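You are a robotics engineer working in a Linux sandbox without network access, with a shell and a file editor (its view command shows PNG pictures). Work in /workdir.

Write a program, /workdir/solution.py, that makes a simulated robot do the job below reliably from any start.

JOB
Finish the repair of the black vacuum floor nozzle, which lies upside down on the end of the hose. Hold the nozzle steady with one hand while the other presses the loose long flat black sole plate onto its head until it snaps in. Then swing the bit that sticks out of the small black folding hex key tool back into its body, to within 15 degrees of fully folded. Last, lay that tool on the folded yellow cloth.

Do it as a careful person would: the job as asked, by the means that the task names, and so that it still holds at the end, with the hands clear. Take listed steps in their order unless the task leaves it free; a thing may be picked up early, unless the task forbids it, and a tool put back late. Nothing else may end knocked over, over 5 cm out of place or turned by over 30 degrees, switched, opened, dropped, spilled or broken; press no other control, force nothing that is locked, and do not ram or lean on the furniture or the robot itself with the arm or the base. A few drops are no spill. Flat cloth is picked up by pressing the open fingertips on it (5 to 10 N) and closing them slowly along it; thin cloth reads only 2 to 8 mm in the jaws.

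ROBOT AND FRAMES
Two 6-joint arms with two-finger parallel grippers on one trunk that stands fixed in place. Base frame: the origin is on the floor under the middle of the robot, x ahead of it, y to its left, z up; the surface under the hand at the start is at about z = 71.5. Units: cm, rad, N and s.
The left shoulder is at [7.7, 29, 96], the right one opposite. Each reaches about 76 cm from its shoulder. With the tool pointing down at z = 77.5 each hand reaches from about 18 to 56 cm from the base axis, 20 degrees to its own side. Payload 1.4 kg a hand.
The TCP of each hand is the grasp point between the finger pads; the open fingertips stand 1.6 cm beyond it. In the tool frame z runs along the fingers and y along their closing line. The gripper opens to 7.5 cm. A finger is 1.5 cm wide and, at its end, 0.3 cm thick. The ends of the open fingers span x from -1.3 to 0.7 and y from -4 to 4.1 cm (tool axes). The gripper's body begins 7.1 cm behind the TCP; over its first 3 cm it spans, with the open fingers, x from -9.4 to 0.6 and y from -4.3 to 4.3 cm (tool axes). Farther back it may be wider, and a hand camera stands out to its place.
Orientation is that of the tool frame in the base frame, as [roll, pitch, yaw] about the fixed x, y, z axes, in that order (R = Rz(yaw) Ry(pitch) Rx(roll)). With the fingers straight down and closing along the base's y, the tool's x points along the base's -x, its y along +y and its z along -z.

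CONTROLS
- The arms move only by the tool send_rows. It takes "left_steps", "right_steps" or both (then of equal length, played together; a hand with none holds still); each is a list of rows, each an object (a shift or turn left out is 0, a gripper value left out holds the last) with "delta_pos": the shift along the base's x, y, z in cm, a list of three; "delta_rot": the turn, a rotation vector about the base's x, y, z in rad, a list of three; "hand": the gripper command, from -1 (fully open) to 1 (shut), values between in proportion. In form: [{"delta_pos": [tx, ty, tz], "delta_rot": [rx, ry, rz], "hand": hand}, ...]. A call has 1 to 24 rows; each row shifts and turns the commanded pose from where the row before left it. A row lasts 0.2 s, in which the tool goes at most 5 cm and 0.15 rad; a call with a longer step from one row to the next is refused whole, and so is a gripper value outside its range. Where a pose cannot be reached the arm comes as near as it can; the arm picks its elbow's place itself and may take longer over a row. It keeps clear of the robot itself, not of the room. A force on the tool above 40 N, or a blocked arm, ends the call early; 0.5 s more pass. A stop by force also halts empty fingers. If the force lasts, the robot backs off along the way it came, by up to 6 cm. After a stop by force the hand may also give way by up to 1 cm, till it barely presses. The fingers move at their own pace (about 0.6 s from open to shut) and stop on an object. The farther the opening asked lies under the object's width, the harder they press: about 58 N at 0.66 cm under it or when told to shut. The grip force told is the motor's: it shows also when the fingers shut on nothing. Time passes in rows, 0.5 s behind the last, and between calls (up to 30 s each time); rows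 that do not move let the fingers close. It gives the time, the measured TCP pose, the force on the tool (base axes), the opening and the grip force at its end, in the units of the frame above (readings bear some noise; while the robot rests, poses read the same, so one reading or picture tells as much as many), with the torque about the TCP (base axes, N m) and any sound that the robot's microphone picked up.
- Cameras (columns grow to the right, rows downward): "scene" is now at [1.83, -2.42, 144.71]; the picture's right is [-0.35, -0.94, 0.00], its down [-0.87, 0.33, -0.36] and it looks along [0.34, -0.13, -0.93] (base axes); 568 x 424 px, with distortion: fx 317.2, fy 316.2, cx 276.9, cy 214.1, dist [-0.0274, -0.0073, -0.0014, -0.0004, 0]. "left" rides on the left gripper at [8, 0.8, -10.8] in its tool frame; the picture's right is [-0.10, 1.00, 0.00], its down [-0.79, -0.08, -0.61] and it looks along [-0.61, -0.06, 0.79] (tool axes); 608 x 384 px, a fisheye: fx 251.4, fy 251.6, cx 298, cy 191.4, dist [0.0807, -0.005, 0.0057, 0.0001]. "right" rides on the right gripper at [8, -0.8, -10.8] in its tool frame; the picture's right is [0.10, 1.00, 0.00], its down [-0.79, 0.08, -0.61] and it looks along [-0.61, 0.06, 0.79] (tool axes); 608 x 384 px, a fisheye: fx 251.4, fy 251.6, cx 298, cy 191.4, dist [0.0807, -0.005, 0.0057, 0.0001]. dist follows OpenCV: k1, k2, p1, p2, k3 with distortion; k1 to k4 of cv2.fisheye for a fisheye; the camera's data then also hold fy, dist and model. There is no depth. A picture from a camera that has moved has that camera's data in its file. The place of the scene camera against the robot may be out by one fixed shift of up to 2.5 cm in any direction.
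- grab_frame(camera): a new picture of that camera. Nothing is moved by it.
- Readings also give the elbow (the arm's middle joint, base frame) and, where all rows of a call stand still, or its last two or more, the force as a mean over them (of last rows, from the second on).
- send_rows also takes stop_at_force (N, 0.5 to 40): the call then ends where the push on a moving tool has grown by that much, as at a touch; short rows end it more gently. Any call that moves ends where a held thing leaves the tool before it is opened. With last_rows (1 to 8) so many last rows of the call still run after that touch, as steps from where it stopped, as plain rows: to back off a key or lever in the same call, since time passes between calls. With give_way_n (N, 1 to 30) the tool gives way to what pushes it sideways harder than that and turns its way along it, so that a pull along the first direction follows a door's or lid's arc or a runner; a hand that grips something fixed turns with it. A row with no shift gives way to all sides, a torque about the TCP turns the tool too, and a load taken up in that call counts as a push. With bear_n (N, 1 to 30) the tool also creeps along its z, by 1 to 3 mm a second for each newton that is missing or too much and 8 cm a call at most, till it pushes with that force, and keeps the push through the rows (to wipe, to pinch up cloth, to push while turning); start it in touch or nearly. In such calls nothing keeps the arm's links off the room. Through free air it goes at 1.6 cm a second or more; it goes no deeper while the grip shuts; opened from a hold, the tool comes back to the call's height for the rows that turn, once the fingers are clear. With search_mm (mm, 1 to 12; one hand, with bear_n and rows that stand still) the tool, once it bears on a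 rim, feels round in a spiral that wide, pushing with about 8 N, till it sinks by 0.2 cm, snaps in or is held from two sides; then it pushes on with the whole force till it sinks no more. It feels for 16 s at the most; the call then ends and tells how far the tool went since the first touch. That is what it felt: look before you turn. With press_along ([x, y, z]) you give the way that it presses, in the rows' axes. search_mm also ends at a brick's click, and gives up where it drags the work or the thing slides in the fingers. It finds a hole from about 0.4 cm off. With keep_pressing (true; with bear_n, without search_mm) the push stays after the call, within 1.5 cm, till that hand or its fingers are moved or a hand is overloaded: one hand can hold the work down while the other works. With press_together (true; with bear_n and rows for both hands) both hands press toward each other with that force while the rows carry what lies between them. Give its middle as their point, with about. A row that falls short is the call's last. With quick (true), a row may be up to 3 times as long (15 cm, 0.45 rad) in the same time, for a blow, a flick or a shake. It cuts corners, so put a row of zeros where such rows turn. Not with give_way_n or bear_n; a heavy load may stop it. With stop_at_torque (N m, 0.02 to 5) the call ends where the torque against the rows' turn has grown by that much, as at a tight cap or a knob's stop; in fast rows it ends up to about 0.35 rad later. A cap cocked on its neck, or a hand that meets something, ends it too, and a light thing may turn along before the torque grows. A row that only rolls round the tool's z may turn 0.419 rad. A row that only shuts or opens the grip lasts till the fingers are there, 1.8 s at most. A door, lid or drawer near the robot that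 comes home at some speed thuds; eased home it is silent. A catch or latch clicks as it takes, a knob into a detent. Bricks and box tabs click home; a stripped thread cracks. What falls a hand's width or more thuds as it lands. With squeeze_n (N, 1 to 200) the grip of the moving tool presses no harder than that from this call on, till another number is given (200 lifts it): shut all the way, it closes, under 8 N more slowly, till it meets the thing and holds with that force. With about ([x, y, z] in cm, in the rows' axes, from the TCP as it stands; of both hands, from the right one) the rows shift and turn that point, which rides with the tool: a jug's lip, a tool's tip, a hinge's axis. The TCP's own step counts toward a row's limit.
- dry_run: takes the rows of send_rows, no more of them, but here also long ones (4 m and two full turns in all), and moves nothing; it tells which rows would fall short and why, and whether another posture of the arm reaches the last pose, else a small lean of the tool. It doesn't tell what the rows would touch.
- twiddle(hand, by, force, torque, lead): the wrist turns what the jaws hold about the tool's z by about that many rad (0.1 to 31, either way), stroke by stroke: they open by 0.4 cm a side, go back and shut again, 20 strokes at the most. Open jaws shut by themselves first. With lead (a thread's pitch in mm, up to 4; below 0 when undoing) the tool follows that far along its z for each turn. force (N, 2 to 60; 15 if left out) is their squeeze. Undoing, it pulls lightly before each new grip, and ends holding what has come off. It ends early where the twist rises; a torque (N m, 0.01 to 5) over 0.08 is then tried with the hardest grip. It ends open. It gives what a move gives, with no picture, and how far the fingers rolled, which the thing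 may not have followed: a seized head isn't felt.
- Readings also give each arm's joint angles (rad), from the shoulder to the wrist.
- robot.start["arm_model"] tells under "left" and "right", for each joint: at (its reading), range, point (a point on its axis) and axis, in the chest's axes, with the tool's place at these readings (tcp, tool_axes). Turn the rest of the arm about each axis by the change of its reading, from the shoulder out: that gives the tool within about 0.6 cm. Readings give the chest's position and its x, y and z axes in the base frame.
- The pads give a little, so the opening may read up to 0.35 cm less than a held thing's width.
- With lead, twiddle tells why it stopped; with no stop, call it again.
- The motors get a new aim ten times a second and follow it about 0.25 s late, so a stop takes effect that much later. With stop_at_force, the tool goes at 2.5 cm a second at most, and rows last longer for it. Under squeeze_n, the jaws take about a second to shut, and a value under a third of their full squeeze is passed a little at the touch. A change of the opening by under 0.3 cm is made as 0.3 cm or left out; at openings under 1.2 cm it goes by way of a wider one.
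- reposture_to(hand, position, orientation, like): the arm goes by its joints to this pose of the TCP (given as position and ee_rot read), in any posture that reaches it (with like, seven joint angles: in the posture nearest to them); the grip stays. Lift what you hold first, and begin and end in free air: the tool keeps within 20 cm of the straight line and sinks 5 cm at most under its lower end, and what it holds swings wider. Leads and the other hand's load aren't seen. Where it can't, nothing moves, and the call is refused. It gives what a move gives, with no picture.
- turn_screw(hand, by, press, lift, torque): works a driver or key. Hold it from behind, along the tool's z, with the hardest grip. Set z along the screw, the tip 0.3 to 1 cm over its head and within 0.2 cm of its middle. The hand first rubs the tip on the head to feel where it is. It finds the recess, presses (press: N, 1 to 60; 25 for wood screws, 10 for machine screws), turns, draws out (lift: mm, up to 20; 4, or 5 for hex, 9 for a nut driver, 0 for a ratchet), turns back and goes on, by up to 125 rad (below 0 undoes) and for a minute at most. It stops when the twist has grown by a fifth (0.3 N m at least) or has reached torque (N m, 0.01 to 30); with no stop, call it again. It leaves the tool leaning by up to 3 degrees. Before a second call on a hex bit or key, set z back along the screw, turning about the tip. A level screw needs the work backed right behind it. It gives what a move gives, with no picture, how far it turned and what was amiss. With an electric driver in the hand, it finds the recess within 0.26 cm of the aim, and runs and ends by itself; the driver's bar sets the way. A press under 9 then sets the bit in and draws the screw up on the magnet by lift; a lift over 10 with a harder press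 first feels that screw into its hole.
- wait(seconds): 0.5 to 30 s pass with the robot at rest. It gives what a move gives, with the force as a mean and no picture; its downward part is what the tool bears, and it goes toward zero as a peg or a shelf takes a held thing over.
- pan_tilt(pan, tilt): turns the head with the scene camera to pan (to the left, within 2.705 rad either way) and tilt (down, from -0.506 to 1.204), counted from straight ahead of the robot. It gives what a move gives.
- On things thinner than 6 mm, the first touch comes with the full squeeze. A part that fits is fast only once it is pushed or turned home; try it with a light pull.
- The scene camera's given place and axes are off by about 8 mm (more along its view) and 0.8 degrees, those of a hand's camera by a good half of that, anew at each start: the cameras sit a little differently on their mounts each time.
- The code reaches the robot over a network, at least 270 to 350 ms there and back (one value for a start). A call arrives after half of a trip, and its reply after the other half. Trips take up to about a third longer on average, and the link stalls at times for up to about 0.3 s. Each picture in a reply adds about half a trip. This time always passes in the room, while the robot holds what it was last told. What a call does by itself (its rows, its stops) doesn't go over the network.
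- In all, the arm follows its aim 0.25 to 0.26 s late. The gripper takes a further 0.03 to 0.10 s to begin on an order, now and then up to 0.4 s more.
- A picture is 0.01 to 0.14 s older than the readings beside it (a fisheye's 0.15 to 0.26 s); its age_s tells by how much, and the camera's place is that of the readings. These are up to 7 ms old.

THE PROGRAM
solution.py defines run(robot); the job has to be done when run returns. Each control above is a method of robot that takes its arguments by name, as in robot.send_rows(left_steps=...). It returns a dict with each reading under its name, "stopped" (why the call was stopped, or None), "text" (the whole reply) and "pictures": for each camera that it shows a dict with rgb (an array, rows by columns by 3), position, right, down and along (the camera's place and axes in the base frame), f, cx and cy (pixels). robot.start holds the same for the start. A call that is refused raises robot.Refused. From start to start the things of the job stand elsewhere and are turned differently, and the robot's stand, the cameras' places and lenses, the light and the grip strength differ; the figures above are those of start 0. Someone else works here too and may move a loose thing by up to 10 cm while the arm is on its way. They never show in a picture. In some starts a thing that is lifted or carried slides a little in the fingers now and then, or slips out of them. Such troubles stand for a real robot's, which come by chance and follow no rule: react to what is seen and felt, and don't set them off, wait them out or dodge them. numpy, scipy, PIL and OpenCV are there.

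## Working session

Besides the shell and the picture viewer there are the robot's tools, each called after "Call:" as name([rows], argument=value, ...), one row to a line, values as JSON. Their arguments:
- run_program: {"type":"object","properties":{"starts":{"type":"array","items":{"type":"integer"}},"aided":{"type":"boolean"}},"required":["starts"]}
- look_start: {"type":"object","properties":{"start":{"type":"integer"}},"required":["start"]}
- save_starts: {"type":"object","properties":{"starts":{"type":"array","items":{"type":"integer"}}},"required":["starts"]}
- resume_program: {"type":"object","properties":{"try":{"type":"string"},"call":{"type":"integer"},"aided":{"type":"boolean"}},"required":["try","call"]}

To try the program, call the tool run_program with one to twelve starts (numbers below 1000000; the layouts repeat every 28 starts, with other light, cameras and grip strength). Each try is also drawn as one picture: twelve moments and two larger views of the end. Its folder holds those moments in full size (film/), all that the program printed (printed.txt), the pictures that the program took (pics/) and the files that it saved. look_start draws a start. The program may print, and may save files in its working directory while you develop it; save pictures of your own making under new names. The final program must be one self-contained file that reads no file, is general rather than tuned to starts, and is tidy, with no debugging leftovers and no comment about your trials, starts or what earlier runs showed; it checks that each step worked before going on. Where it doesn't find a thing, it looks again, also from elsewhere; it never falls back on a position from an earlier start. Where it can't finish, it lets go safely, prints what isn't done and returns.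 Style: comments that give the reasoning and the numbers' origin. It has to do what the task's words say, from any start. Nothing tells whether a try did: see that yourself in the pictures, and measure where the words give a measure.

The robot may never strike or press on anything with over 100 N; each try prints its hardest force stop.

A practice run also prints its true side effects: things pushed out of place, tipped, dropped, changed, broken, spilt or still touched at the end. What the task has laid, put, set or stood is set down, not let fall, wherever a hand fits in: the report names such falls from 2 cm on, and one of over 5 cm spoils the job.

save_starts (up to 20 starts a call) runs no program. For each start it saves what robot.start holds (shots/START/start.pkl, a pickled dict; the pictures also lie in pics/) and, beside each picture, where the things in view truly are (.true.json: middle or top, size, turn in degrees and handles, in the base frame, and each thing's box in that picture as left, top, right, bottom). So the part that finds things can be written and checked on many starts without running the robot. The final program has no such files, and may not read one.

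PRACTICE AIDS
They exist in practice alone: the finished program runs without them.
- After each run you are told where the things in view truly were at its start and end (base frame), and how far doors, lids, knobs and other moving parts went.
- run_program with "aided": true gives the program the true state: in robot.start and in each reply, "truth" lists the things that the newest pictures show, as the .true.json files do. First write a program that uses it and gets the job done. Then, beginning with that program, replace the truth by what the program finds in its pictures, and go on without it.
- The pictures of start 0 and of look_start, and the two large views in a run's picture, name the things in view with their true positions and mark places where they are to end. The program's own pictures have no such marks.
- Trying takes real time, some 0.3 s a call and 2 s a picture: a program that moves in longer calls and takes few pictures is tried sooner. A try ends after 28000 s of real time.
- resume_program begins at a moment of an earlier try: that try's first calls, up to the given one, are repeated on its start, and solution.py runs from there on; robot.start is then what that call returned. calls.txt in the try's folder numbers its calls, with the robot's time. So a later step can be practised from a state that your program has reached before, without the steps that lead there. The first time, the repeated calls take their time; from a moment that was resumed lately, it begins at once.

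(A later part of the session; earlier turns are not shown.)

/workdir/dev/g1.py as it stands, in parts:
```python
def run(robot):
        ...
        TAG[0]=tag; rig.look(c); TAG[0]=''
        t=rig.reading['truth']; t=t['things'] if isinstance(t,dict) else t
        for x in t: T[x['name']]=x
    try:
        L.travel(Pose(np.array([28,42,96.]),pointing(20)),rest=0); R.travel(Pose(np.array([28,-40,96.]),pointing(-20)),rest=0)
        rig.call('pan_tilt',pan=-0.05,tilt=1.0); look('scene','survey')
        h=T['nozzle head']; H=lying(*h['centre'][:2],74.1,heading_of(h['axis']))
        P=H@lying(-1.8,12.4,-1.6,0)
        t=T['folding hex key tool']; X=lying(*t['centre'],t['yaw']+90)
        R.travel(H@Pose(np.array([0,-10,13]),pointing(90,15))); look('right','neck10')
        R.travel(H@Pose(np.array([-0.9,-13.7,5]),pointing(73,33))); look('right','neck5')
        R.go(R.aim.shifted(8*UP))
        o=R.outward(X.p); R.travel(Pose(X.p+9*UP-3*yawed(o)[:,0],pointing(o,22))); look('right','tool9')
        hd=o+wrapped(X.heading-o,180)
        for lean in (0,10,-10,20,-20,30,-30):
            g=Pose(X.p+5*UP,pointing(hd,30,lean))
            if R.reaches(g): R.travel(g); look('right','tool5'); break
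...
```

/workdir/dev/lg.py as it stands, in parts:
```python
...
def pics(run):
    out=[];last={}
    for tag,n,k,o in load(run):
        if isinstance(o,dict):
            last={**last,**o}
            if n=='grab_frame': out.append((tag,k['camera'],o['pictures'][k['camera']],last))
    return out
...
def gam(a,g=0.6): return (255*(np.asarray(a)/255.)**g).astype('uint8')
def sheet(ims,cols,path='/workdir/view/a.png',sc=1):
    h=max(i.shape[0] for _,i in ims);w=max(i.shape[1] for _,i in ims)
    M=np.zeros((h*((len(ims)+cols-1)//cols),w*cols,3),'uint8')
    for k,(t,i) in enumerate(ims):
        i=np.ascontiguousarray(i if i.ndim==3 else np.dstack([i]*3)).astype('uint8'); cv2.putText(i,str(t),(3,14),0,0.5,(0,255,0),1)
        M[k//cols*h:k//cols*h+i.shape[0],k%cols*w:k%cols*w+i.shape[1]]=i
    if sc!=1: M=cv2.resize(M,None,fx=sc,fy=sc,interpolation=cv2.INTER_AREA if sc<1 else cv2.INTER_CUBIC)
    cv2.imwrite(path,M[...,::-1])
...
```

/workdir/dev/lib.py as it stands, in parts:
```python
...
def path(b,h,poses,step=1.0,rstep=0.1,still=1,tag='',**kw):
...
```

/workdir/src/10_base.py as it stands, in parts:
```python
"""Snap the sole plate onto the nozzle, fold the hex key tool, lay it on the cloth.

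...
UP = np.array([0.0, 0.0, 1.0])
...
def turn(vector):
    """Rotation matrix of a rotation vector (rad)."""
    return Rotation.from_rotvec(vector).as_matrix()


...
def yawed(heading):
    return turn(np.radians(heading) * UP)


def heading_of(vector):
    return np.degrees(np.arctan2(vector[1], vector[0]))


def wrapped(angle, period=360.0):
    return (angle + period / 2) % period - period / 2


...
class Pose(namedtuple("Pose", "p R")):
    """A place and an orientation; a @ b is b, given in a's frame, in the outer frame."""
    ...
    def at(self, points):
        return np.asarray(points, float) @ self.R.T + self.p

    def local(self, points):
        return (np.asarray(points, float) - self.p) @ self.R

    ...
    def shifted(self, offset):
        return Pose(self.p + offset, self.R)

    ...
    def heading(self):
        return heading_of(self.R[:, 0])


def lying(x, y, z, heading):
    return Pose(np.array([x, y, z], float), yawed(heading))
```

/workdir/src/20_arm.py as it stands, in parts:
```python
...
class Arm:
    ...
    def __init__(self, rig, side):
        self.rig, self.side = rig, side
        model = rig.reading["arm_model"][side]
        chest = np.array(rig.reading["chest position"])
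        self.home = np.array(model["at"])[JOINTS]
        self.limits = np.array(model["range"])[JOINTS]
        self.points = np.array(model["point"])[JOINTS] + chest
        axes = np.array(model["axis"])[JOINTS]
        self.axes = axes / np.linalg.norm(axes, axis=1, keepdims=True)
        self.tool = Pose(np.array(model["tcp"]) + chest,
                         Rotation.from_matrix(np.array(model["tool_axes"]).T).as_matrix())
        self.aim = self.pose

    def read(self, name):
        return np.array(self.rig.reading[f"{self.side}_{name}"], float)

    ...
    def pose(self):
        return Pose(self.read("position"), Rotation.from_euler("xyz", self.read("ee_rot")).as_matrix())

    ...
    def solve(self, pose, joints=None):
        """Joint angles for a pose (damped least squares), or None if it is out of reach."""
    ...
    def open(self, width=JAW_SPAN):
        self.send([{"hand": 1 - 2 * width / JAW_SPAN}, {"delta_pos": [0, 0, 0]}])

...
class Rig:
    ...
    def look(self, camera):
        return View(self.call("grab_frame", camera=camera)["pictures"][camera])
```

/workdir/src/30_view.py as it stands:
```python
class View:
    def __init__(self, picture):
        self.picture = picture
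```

View /workdir/view/a.png

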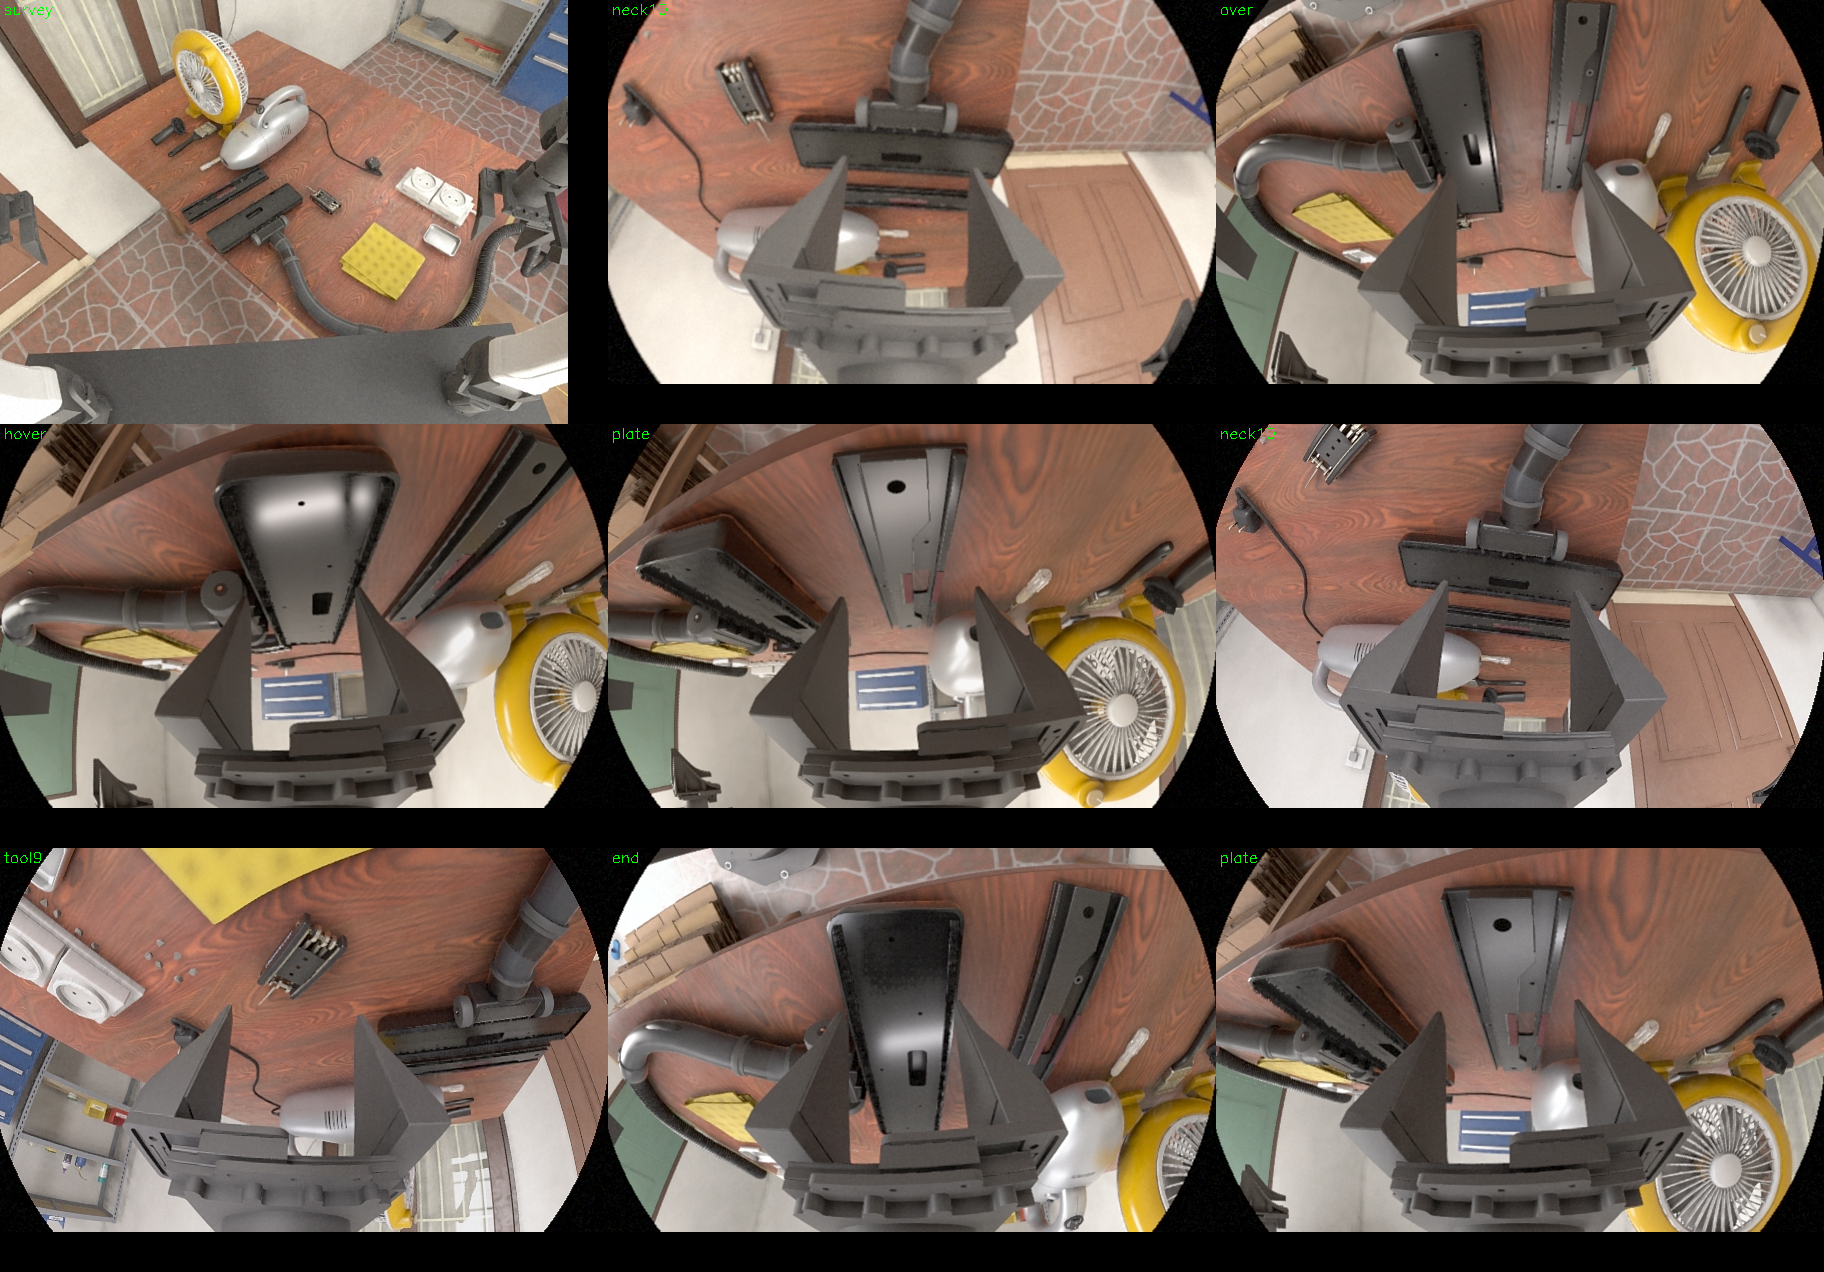

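```bash
cd /workdir; rm src/30_view.py; cat > src/05_tmp.txt <<'E'
E
rm src/05_tmp.txt
cat > src/30_shapes.py <<'E'
# ---------------------------------------------------------------- shapes
# Each thing is a list of convex parts, given by their corners and measured from
# pictures and grip readings. Its frame has x along its length and z up.

def slab(length, width, z, corner=0.0, middle=(0.0, 0.0)):
    """The corners of a level rectangle, rounded by the given radius."""
    arc = np.radians([0, 45, 90] if corner else [45])
    quarter = [length / 2 - corner, width / 2 - corner] + corner * np.c_[np.cos(arc), np.sin(arc)]
    ring = np.vstack([quarter * signs for signs in ((1, 1), (1, -1), (-1, 1), (-1, -1))]) + middle
    return np.c_[ring, np.full(len(ring), z)]


def rod(start, end, radius):
    """The corners of a level cylinder."""
    across = yawed(heading_of(np.subtract(end, start)))[:, 1]
    angles = np.linspace(0, 2 * np.pi, 16, endpoint=False)[:, None]
    ring = radius * (np.cos(angles) * across + np.sin(angles) * UP)
    return np.vstack([ring + start, ring + end])


Shape = namedtuple("Shape", "name parts height")  # height: of the frame's origin over the table

# The nozzle's origin is the middle of the face that takes the plate; the neck leaves toward -y.
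HEAD = np.vstack([slab(26.2, 6.6, -2.5, 1.0), slab(27.0, 7.3, -1.8, 1.0), slab(27.0, 7.3, -0.1, 1.0),
                  slab(25.0, 6.7, 0.45)])
NOZZLE = Shape("nozzle", [
    HEAD,
    np.vstack([slab(7.6, 3.3, z, middle=(0, -5.85)) for z in (-2.0, 1.6)]),  # wheel block
    rod((3.9, -5.6, 0.3), (4.9, -5.6, 0.3), 1.5), rod((-3.9, -5.6, 0.3), (-4.9, -5.6, 0.3), 1.5),
    rod((0, -7.0, -0.6), (0, -11.5, -0.6), 2.0), rod((0, -11.5, -0.6), (-1.4, -16.0, -0.6), 2.0)], 2.6)

# The plate's origin is the middle of its underside, so that it is home at the nozzle's origin.
PLATE = Shape("sole plate", [np.vstack([slab(26.2, 5.5, 0.0), slab(26.2, 5.5, 1.0)])], 0.0)

# The hex key tool: two cheeks, thickest in the middle, with the folded keys between them.
CHEEK = np.array([(x, y, z * half) for x, outer, half in ((-4.1, 1.85, 0.7), (-1.5, 2.05, 1.08),
                                                          (1.5, 2.05, 1.08), (4.1, 1.85, 0.7))
                  for y in (1.3, outer) for z in (-1, 1)])
TOOL = Shape("hex key tool", [CHEEK, CHEEK * (1, -1, 1),
                              np.vstack([slab(7.4, 2.8, z) for z in (-0.4, 0.4)])], 1.1)

CLOTH = Shape("cloth", [np.vstack([slab(15.5, 15.5, z) for z in (-1.0, 0.0)])], 2.0)


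def gripper_parts(width):
    """The two fingers and the body, in the tool frame, a little oversize."""
    finger = np.array([(x, width / 2 + y, z) for z, xs, ys in ((1.9, (-0.7, 0.7), (-0.3, 0.5)),
                                                               (-5.5, (-7.0, 0.7), (-0.3, 3.6)))
                       for x in xs for y in ys])
    return [finger, finger * (1, -1, 1), np.vstack([slab(10.2, 9.4, z, middle=(-4.3, 0)) for z in (-6.3, -12)])]


E
cat > src/40_vision.py <<'E'
# ---------------------------------------------------------------- vision

class Sighting(namedtuple("Sighting", "pose twist score")):
    """Where a thing is, upright, as reckoned from the hand's read position.

    The hand is truly turned by "twist" (a few degrees) from how it reads. Errors
    of the read position go into the pose, and so cancel when the same hand goes there.
    """

    def hand(self, position, orientation):
        """The hand pose to ask for, given in the thing's frame."""
        wanted = self.pose @ Pose(np.asarray(position, float), orientation)
        return Pose(wanted.p, self.twist.T @ wanted.R)


class View:
    """A picture with its camera. The table is red wood, and all parts are black or steel."""

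    def __init__(self, picture, hand=None, width=None):
        self.lens = picture
        axes = np.array([picture["right"], picture["down"], picture["along"]], float).T
        self.camera = Pose(np.array(picture["position"], float), Rotation.from_matrix(axes).as_matrix())
        self.hand = hand or self.camera
        self.rgb = cv2.GaussianBlur(np.asarray(picture["rgb"], np.float32), (0, 0), 0.7)
        self.free = np.ones(self.rgb.shape[:2], np.float32)  # 0 where the picture tells nothing
        if hand:
            rows, columns = np.indices(self.free.shape)
            self.free[np.hypot(columns - picture["cx"], rows - picture["cy"]) > 290] = 0  # fisheye's rim
            for part in gripper_parts(width):
                self.hide(hand.at(part))
        # Red minus green is near 0 on black, grey and glare alike, and stays up on wood in shadow.
        red, green, blue = self.rgb.transpose(2, 0, 1)
        woody = (red > 1.2 * green) & (green > 0.9 * blue) & (red > 40) & (self.free > 0)
        self.wood_colour = np.median(self.rgb[woody], axis=0) if woody.any() else np.array([130, 75, 60])
        self.wood = np.tanh((red - green) / (0.7 * (self.wood_colour[0] - self.wood_colour[1])))

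    def hide(self, corners):
        """Blank out a convex body; the lens bends its edges, so points along them count too."""
        shares = np.linspace(0, 1, 6)[:, None, None, None]
        points = (shares * corners[:, None] + (1 - shares) * corners[None]).reshape(-1, 3)
        cv2.fillConvexPoly(self.free, cv2.convexHull(self.pixels(points).astype(np.int32)), 0)

    def eye(self, twist):
        """The camera's true pose if the hand is turned by twist from its reading."""
        return Pose(self.hand.p + twist @ (self.camera.p - self.hand.p), twist @ self.camera.R)

    def pixels(self, points, twist=np.eye(3)):
        x, y, z = np.moveaxis(self.eye(twist).local(points), -1, 0)
        k = self.lens["dist"]
        if self.lens["model"] == "fisheye":
            radius = np.hypot(x, y) + 1e-9
            angle = np.minimum(np.arctan2(radius, z), 1.6)
            scale = angle * np.polyval([k[3], k[2], k[1], k[0], 1], angle ** 2) / radius
            x, y = x * scale, y * scale
        else:
            x, y = x / np.maximum(z, 1e-3), y / np.maximum(z, 1e-3)
            r2 = np.minimum(x * x + y * y, 3)
            scale = np.polyval([k[4], k[1], k[0], 1], r2)
            x, y = (x * scale + 2 * k[2] * x * y + k[3] * (r2 + 2 * x * x),
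                    y * scale + 2 * k[3] * x * y + k[2] * (r2 + 2 * y * y))
        return np.stack([self.lens["f"] * x + self.lens["cx"], self.lens["fy"] * y + self.lens["cy"]], -1)

    @staticmethod
    def sample(image, pixels):
        return cv2.remap(image, pixels.astype(np.float32), None, cv2.INTER_LINEAR)

    def outline(self, parts, twist, spacing):
        """Points on the silhouette of convex parts, and for each a point just outside it.

        Everything lies below the camera, so hulls are taken on a level plane, where edges stay straight.
        """
        eye = self.eye(twist).p

        def flat(points):
            return ((points - eye)[:, :2] / np.maximum(eye[2] - points[:, 2:], 0.2)).astype(np.float32)

        rings = [part[cv2.convexHull(flat(part), returnPoints=False)[:, 0]] for part in parts]
        points, outside, owners = [], [], []
        for owner, ring in enumerate(rings):
            edges = np.roll(ring, -1, axis=0) - ring
            lengths = np.linalg.norm(edges, axis=1)
            ends = np.cumsum(lengths)
            along = np.arange(spacing / 2, ends[-1], spacing)
            index = np.searchsorted(ends, along)
            on = ring[index] + edges[index] * (1 - (ends[index] - along) / lengths[index])[:, None]
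            normal = np.cross(on - eye, edges[index])
            points.append(on)
            outside.append(on + 0.1 * normal / np.linalg.norm(normal, axis=1, keepdims=True))
            owners.append(np.full(len(on), owner))
        points, outside, owners = map(np.concatenate, (points, outside, owners))
        beyond = flat(points + 3 * (outside - points))
        covered = np.zeros(len(points), bool)
        for owner, ring in enumerate(rings):
            corners = flat(ring)
            edges, offsets = np.roll(corners, -1, axis=0) - corners, beyond[:, None] - corners
            sides = edges[:, 0] * offsets[..., 1] - edges[:, 1] * offsets[..., 0]
            covered |= (sides > 0).all(axis=1) & (owners != owner)
        return points[~covered], outside[~covered], owners[~covered]

    def edges(self, pixels, normals, reach, image):
        """Along each normal: the offset (px) of the best step from thing to table, and its strength."""
        offsets = np.arange(-reach - 2, reach + 2.1, 0.5)
        lines = pixels[:, None] + offsets[:, None] * normals[:, None]
        values, free = self.sample(image, lines), self.sample(self.free, lines) > 0.99
        steps = (values[:, 6:] + values[:, 5:-1] - values[:, :-6] - values[:, 1:-5]) / 2
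        steps *= free[:, 6:] & free[:, :-6]
        offsets = offsets[3:-3]
        best = (steps * (1 - 0.3 * (offsets / reach) ** 2))[:, 1:-1].argmax(axis=1) + 1
        before, peak, after = (steps[np.arange(len(best)), best + k] for k in (-1, 0, 1))
        fine = np.clip(0.25 * (after - before) / np.maximum(2 * peak - before - after, 1e-3), -0.5, 0.5)
        return offsets[best] + fine, peak, free[:, len(offsets) // 2 + 3]

    def fit(self, shape, pose, twist, reaches=(14, 10, 7, 5, 3, 3), doubt=(3.0, 3.0, 3.0, 1.5, 20.0), covers=()):
        """Pull the shape's silhouette onto the picture's edges.

        The unknowns are the hand's twist, the thing's place and its heading. doubt holds how far
        the twist (about x, y, z), the height and the heading may be off the values given.
        covers are convex bodies, in the hand's read frame, that may hide part of the thing.
        """
        sigma = np.r_[np.radians(doubt[:3]), 10.0, 10.0, doubt[3], np.radians(doubt[4])]
        spacing = max(np.ptp(shape.parts[0][:, 0]) / 50, 0.25)

        def state(x):
            return Pose(pose.p + x[3:6], turn(x[6] * UP) @ pose.R), turn(x[:3]) @ twist

        x = np.zeros(7)
        for reach in reaches:
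            now, now_twist = state(x)
            parts = [now.at(part) for part in shape.parts]
            parts += [self.hand.p + (cover - self.hand.p) @ now_twist.T for cover in covers]
            points, outside, owners = self.outline(parts, now_twist, spacing)
            points, outside = points[owners < len(shape.parts)], outside[owners < len(shape.parts)]
            if len(points) < 10:
                return Sighting(pose, twist, 0.0)
            pixels = self.pixels(points, now_twist)
            normals = self.pixels(outside, now_twist) - pixels
            normals /= np.linalg.norm(normals, axis=1, keepdims=True) + 1e-9
            offsets, strength, seen = self.edges(pixels, normals, reach, self.wood)
            targets, own = pixels + offsets[:, None] * normals, now.local(points)

            def misses(y):
                thing, its_twist = state(y)
                return ((self.pixels(thing.at(own), its_twist) - targets) * normals).sum(axis=1)

            for _ in range(3):
                miss = misses(x)
                J = np.transpose([misses(x + 1e-4 * unit) - miss for unit in np.eye(7)]) / 1e-4
                # Neighbouring points err alike, hence the 0.2; far misses fade out (Cauchy weights).
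                weight = 0.2 * np.clip(strength / 0.4, 0, 1) ** 2 / (1 + (3 * miss / reach) ** 2)
                x -= np.linalg.solve(J.T @ (weight[:, None] * J) + np.diag(sigma ** -2),
                                     J.T @ (weight * miss) + x / sigma ** 2)
        hits = (np.abs(misses(x)) < 1.5) & (strength > 0.2)
        self.last = (pixels, targets, hits, seen, own, normals, misses(x), strength)
        return Sighting(*state(x), hits.sum() / max(seen.sum(), 0.4 * len(seen)))


E
sed -i 's/        return View(self.call("grab_frame", camera=camera)\["pictures"\]\[camera\])/        picture = self.call("grab_frame", camera=camera)["pictures"][camera]\n        arm = getattr(self, camera, None)\n        return View(picture, arm.pose, arm.width) if arm else View(picture)/' src/20_arm.py
cat > dev/vt.py <<'E'
import sys; sys.path.insert(0,'/workdir/dev'); sys.path.insert(0,'/workdir')
from lg import *
import glob
exec(''.join(open(f).read() for f in sorted(glob.glob('/workdir/src/*.py'))))
def mkview(c,p,r):
    if c=='scene': return View(p)
    return View(p,Pose(np.array(r[c+'_position'],float),Rotation.from_euler('xyz',r[c+'_ee_rot']).as_matrix()),r[c+'_width'])
def truths(run):
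    T={}
    for t,c,p,r in pics(run):
        th=r['truth']; th=th['things'] if isinstance(th,dict) else th
        for x in th: T.setdefault(x['name'],x)
    h=T['nozzle head']; H=lying(*h['centre'][:2],74.1,heading_of(h['axis'])); t=T['folding hex key tool']
    return H,H@lying(-1.8,12.4,-2.6,0),lying(*t['centre'],t['yaw']+90)
def canvas(v,g=0.7,sc=1):
    im=gam(v.lens['rgb'],g); im[v.free==0]=(im[v.free==0]*0.6+(0,0,70)).astype('uint8')
    return cv2.resize(im,None,fx=sc,fy=sc,interpolation=cv2.INTER_CUBIC)
def draw(im,v,sc=1):
    px,tg,hits,seen=v.last[:4]
    for a,h,s in zip(px,hits,seen):
        if s: cv2.circle(im,tuple(np.round((a+0.5)*sc-0.5).astype(int).tolist()),1 if sc>1 else 0,(0,255,0) if h else (255,0,255),-1)
    return im
def deg(R): return np.degrees(Rotation.from_matrix(R).as_rotvec())
E
cat > /tmp/t1.py <<'E'
exec(open('/workdir/dev/vt.py').read())
ims=[]
for run in ['020_start0','021_start11','021_start21']:
    H,P,X=truths(run)
    for t,c,p,r in pics(run):
        if c=='scene': continue
        v=mkview(c,p,r); im=canvas(v)
        for sh,po in {'neck10':[(NOZZLE,H)],'tool9':[(TOOL,X)],'tool5':[(TOOL,X)],'over':[(NOZZLE,H),(PLATE,P)],'end':[(NOZZLE,H)],'hover':[(NOZZLE,H)],'plate':[(PLATE,P)]}.get(t,[]):
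            t0=time.time()
            s=v.fit(sh,po,np.eye(3),reaches=(30,25,20,14,10,7,5,3,3),doubt=(3,3,3,1.5,1)); draw(im,v)
            print(run[4:],t,sh.name,'%.2f'%s.score,deg(s.twist),s.pose.p-po.p,'%.1f'%wrapped(s.pose.heading-po.heading),'%.2fs'%(time.time()-t0))
        if run!='020_start0' and t in('neck10','tool9','over','hover','plate','end'): ims.append((t,im))
sheet(ims[:9],3)
E
sed -i '1i import time' /tmp/t1.py; python3 /tmp/t1.py
```

```text
start0 neck10 nozzle 0.43 [ 0.04  1.69 -1.06] [ 0.57  1.09 -0.28] 0.1 0.03s
start0 tool9 hex key tool 0.75 [ 1.81  0.25 -0.72] [ 1.36  0.73 -0.02] 0.1 0.02s
start0 tool5 hex key tool 0.62 [ 0.17 -0.46  0.06] [ 0.59 -0.43  0.51] -0.0 0.02s
start0 over nozzle 0.67 [1.64 1.38 4.12] [ 0.16 -1.64  0.46] -0.5 0.03s
start0 over sole plate 0.87 [1.14 2.83 4.07] [ 0.05 -1.35 -0.7 ] -0.5 0.02s
start0 end nozzle 0.62 [0.76 0.   3.96] [-0.04 -1.6   0.92] -0.4 0.03s
start0 hover nozzle 0.69 [-0.   -0.06  3.91] [-0.11 -1.6   1.06] -0.4 0.03s
start0 plate sole plate 0.83 [0.07 2.25 3.74] [ 0.42 -1.02  0.44] -0.4 0.02s
start11 neck10 nozzle 0.48 [ 0.64  0.23 -0.38] [ 0.6   0.53 -0.46] 0.0 0.03s
start11 tool9 hex key tool 0.49 [ 0.59  0.35 -1.29] [ 1.55  0.27 -1.67] 0.1 0.02s
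start11 tool5 hex key tool 0.50 [ 1.01 -0.46 -0.42] [ 1.    0.75 -0.63] 0.0 0.02s
start11 over nozzle 0.68 [-1.08 -0.73  2.58] [ 0.12 -0.41  0.21] -0.3 0.03s
start11 over sole plate 0.83 [ 0.67 -0.71  2.82] [ 0.64  0.11 -0.85] -0.3 0.02s
start11 end nozzle 0.62 [-2.32 -0.96  2.56] [0.18 0.08 0.63] -0.3 0.03s
start11 hover nozzle 0.50 [-3.   -0.23  2.16] [ 0.46 -0.02  0.35] -0.2 0.03s
start11 plate sole plate 0.83 [-0.9  -0.49  2.16] [ 0.53 -0.18 -0.24] -0.2 0.02s
start21 neck10 nozzle 0.53 [-1.24 -1.62  2.03] [ 0.4   0.37 -0.14] -0.2 0.03s
start21 tool9 hex key tool 0.62 [-1.76 -0.44  2.82] [ 0.7  -0.11 -0.65] -0.3 0.02s
start21 tool5 hex key tool 0.55 [ 1.42 -0.76  1.59] [ 0.37  0.15 -0.3 ] -0.2 0.02s
start21 over nozzle 0.71 [1.65 5.46 3.08] [-0.52 -1.38  0.46] -0.3 0.03s
start21 over sole plate 0.89 [4.17 2.49 3.01] [ 0.62 -0.54  0.25] -0.3 0.02s
start21 end nozzle 0.56 [0.49 5.02 2.84] [-0.62 -1.17  0.96] -0.3 0.03s
start21 hover nozzle 0.68 [0.05 5.83 2.65] [-0.59 -0.83  1.21] -0.3 0.03s
start21 plate sole plate 0.81 [2.3  3.27 2.76] [-0.1  -0.37  0.58] -0.3 0.02s
```

View /workdir/view/a.png

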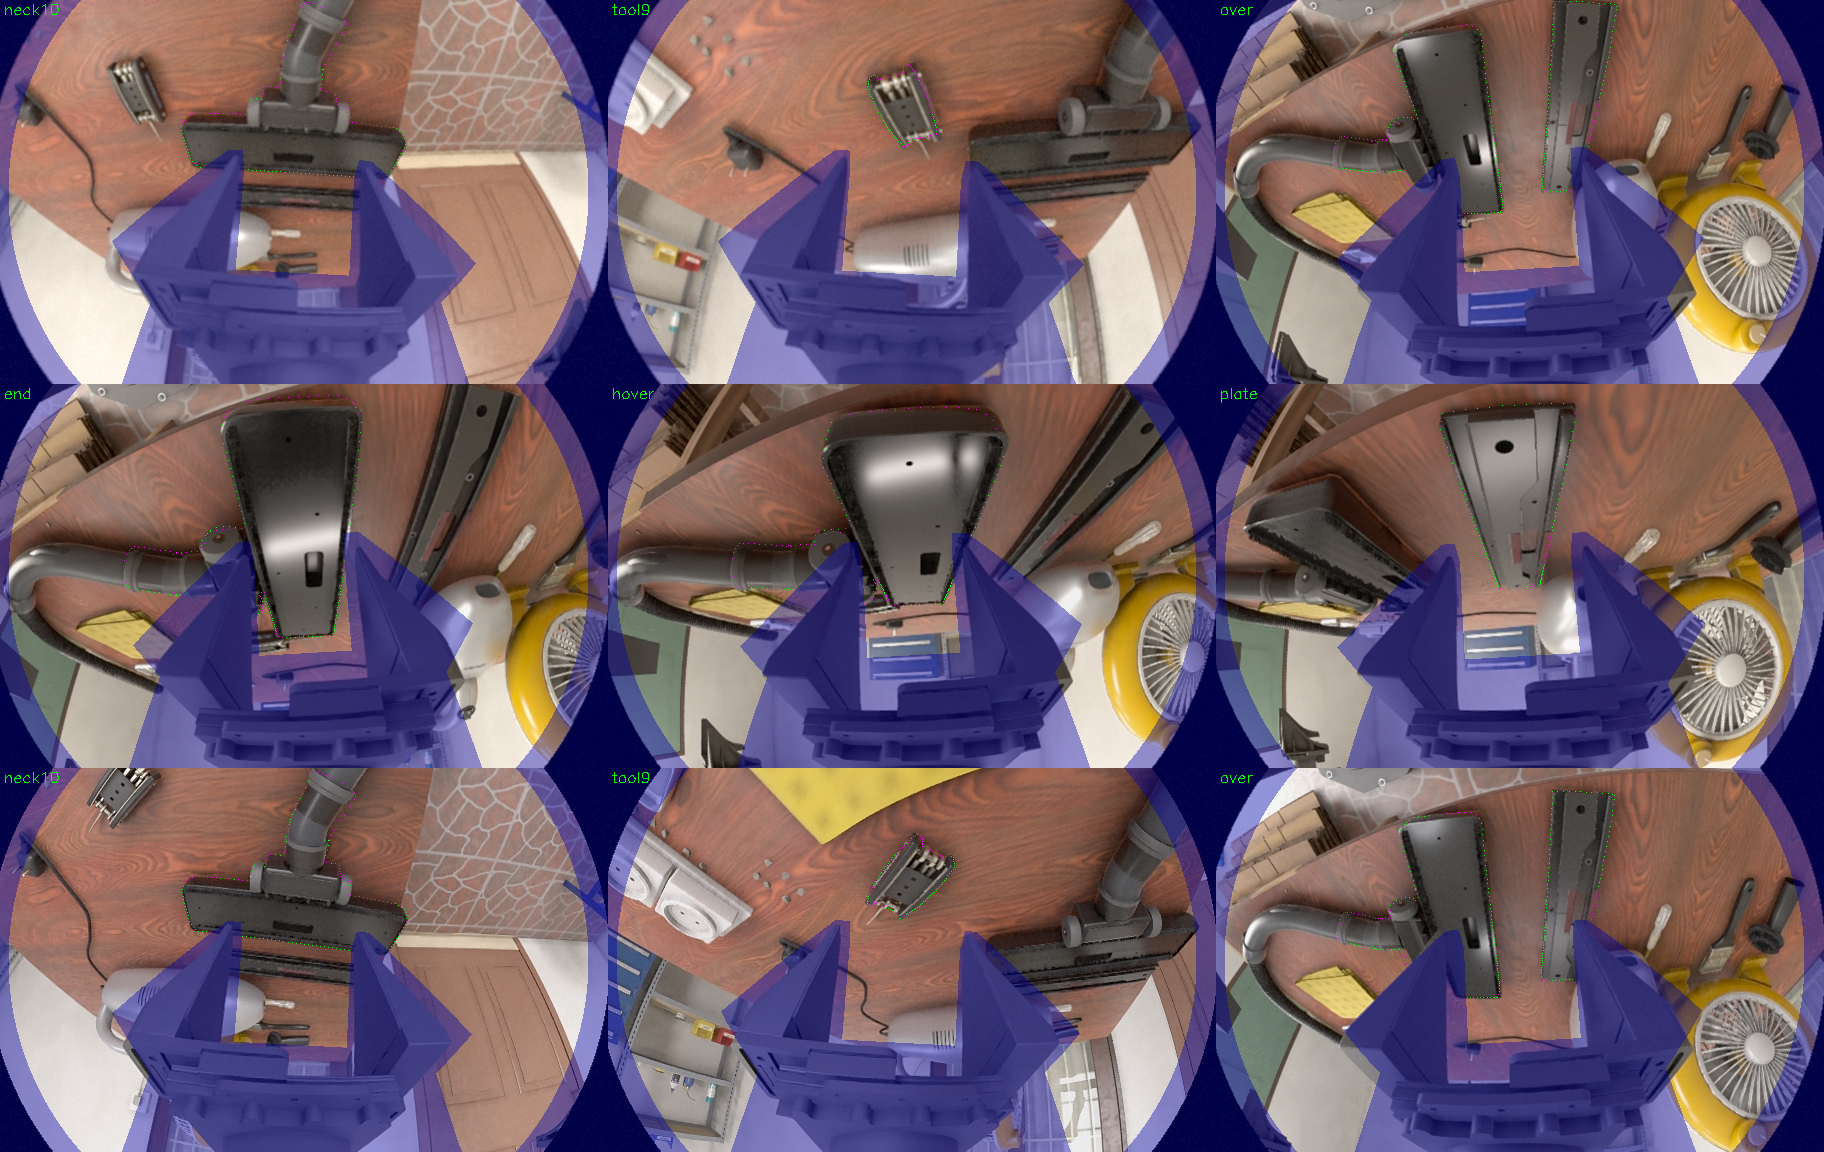

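```bash
cd /workdir; cat > /tmp/t2.py <<'E'
exec(open('/workdir/dev/vt.py').read())
ims=[]
for run in ['020_start0','021_start11','021_start21']:
    for t,c,p,r in pics(run):
        if t in('hover','plate'):
            v=mkview(c,p,r)
            cr=lambda a: cv2.resize(a[10:130,180:420],None,fx=1.9,fy=1.9,interpolation=cv2.INTER_CUBIC)
            ims+=[(t,cr(gam(p['rgb'],0.55))),(t,cr(np.clip(v.wood*200+40,0,255).astype('uint8')))]
sheet(ims,4)
E
python3 /tmp/t2.py
```

```text
(no output)
```

View /workdir/view/a.png

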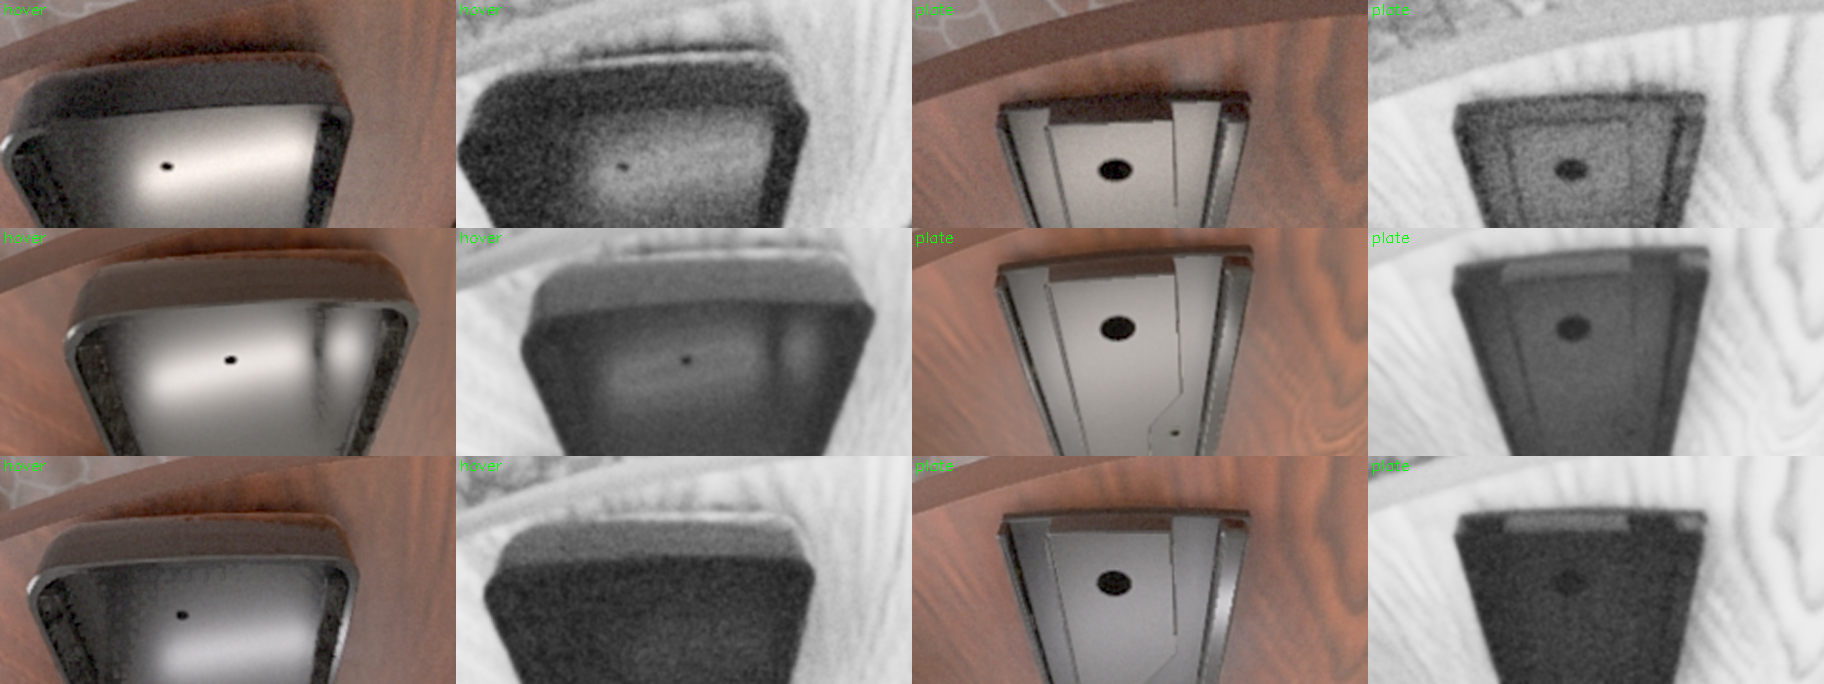

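```bash
cd /workdir; cat > dev/calib.py <<'E'
exec(open('/workdir/dev/vt.py').read())
from scipy.spatial import cKDTree
import sys
P0=dict(L1=26.4,W1=6.6,z1=-2.0,r1=1.0,L3=27.0,W3=7.3,z3=0.0,r3=0.9,Lb=25.0,Wb=6.7,zb=0.45,vb=0.0,
  bw=7.6,bv=-5.85,bl=3.3,bz=1.6,bz0=-1.5,wu=4.48,wt=1.0,wv=-5.8,wr=1.5,tr=1.9,tv=-11.5,tu=-1.4,tz=-0.6,t0=0.,
  pL=26.25,pW=5.5,pWt=5.5,ph=1.0,pu=-1.8,pv=12.4,pyaw=0.0)
SIG=dict(pL=0.02,pW=0.03,wu=0.03,wv=0.05,pu=0.1,pv=0.1,tz=0.1,ph=0.1,z3=0.1)
def build(q):
    head=np.vstack([slab(q['L1'],q['W1'],q['z1'],q['r1']),slab(q['L3'],q['W3'],q['z3'],q['r3']),slab(q['Lb'],q['Wb'],q['zb'],middle=(0,q['vb']))])
    w=lambda s: rod((s*(q['wu']-q['wt']/2),q['wv'],0.3),(s*(q['wu']+q['wt']/2),q['wv'],0.3),q['wr'])
    N=[head,np.vstack([slab(q['bw'],q['bl'],z,middle=(0,q['bv'])) for z in (q['bz0'],q['bz'])]),w(1),w(-1),
       rod((q['t0'],-7,q['tz']),(q['t0'],q['tv'],q['tz']),q['tr']),rod((q['t0'],q['tv'],q['tz']),(q['tu'],-16,q['tz']),q['tr'])]
    pl=np.vstack([slab(q['pL'],q['pW'],0),slab(q['pL'],q['pWt'],q['ph'])])
    return Shape('both',N+[lying(q['pu'],q['pv'],-2.6,q['pyaw']).at(pl)],2.6)
data=[]
for run in ['020_start0','021_start2','021_start11','021_start21']:
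    H,P,X=truths(run)
    for t,c,p,r in pics(run):
        if t in('neck10','over','end','hover','beside','plate'): data.append([run+t,mkview(c,p,r),Sighting(H,np.eye(3),0)])
q=dict(P0); keys=list(q)
def res(v,sh,pose,tw,T,Nn):
    pts,out,_=v.outline([pose.at(a) for a in sh.parts],tw,0.1); px=v.pixels(pts,tw)
    i=cKDTree(px).query(T)[1]; n=v.pixels(out[i],tw)-px[i]; n/=np.linalg.norm(n,axis=1,keepdims=True)
    return ((px[i]-T)*n).sum(1)
for it in range(7):
    sh=build(q); A=np.diag([SIG.get(k,0.5)**-2 for k in keys]); g=A@np.array([q[k]-P0[k] for k in keys]); sc=[]
    shs=[build({**q,k:q[k]+0.03}) for k in keys]
    for d in data:
        v=d[1]; s=v.fit(sh,d[2].pose,d[2].twist,reaches=(30,25,20,14,10,7,5,5) if it==0 else (7,5,5) if it<4 else (4,3),doubt=(3,3,3,1.5,0.1)); d[2]=s; sc.append(s.score)
        px,T,hits,seen,own,Nn,miss,st=v.last; m=seen&(st>0.2); T=T[m]; st=st[m]
        r0=res(v,sh,s.pose,s.twist,T,None); w=0.2*np.clip(st/0.4,0,1)**2/(1+(r0/1.0)**2)
        Js=np.transpose([np.clip(res(v,x,s.pose,s.twist,T,None)-r0,-2,2)/0.03 for x in shs])
        Jp=np.transpose([(res(v,sh,s.pose.shifted(0.02*e),s.twist,T,None)-r0)/0.02 for e in np.eye(3)]+[(res(v,sh,s.pose,turn(0.002*e)@s.twist,T,None)-r0)/0.002 for e in np.eye(3)])
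        Hp=np.linalg.inv(Jp.T@(w[:,None]*Jp)+1e-3*np.eye(6)); B=Js.T@(w[:,None]*Jp)
        A+=Js.T@(w[:,None]*Js)-B@Hp@B.T; g+=Js.T@(w*r0)-B@Hp@(Jp.T@(w*r0))
    dq=-np.linalg.solve(A,g)
    for k,x in zip(keys,dq): q[k]+=np.clip(x,-0.3,0.3)
    print(it,np.mean(sc).round(3))
print({k:round(float(v),2) for k,v in q.items()})
for d in data: print(d[0][4:],'%.2f'%d[2].score,deg(d[2].twist),'z%.2f'%d[2].pose.p[2])
sheet([(d[0],draw(canvas(d[1],sc=1.5),d[1],1.5)[:440]) for d in data if d[0] in('021_start21neck10','021_start21end','021_start11beside','020_start0hover')],2)
E
time python3 dev/calib.py
```

```text
0 0.578
1 0.659
2 0.68
3 0.692
4 0.689
5 0.694
6 0.685
{'L1': 26.23, 'W1': 6.24, 'z1': -2.31, 'r1': 0.19, 'L3': 27.01, 'W3': 7.45, 'z3': 0.03, 'r3': 0.81, 'Lb': 25.21, 'Wb': 6.88, 'zb': 0.29, 'vb': -0.0, 'bw': 7.78, 'bv': -5.75, 'bl': 3.21, 'bz': 1.5, 'bz0': -1.75, 'wu': 4.48, 'wt': 0.98, 'wv': -5.79, 'wr': 1.56, 'tr': 1.97, 'tv': -11.33, 'tu': -1.42, 'tz': -0.69, 't0': -0.08, 'pL': 26.25, 'pW': 5.44, 'pWt': 5.43, 'ph': 0.79, 'pu': -1.81, 'pv': 12.59, 'pyaw': 0.49}
start0neck10 0.68 [ 0.88  2.52 -1.02] z74.15
start0over 0.75 [2.94 0.81 4.76] z74.45
start0end 0.67 [ 3.43 -0.69  4.46] z74.53
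start0hover 0.73 [1.76 0.25 4.41] z74.85
start0beside 0.71 [1.71 1.89 4.67] z74.65
start0plate 0.55 [0.73 2.42 4.63] z74.78
start2neck10 0.74 [-2.2  -0.65  1.92] z73.62
start2over 0.81 [1.94 4.38 3.54] z74.55
start2end 0.70 [1.86 3.35 3.18] z74.54
start2hover 0.72 [1.64 5.06 3.03] z74.98
start2beside 0.59 [1.74 5.7  3.55] z74.94
start2plate 0.60 [0.89 6.28 3.35] z74.94
start11neck10 0.71 [ 0.44  0.73 -1.03] z73.42
start11over 0.74 [-0.65 -2.    3.11] z74.18
start11end 0.75 [-1.09 -2.    2.84] z74.31
start11hover 0.64 [-1.33 -1.19  2.57] z74.19
start11beside 0.61 [-0.99 -0.65  2.65] z74.15
start11plate 0.57 [-0.75 -0.72  2.9 ] z74.11
start21neck10 0.74 [-2.2  -0.65  1.92] z73.62
start21over 0.81 [1.94 4.38 3.54] z74.55
start21end 0.70 [1.86 3.35 3.18] z74.54
start21hover 0.72 [1.64 5.06 3.03] z74.98
start21beside 0.59 [1.74 5.7  3.55] z74.94
start21plate 0.60 [0.89 6.28 3.35] z74.94
real	0m35.134s
user	0m34.963s
sys	0m0.231s
```

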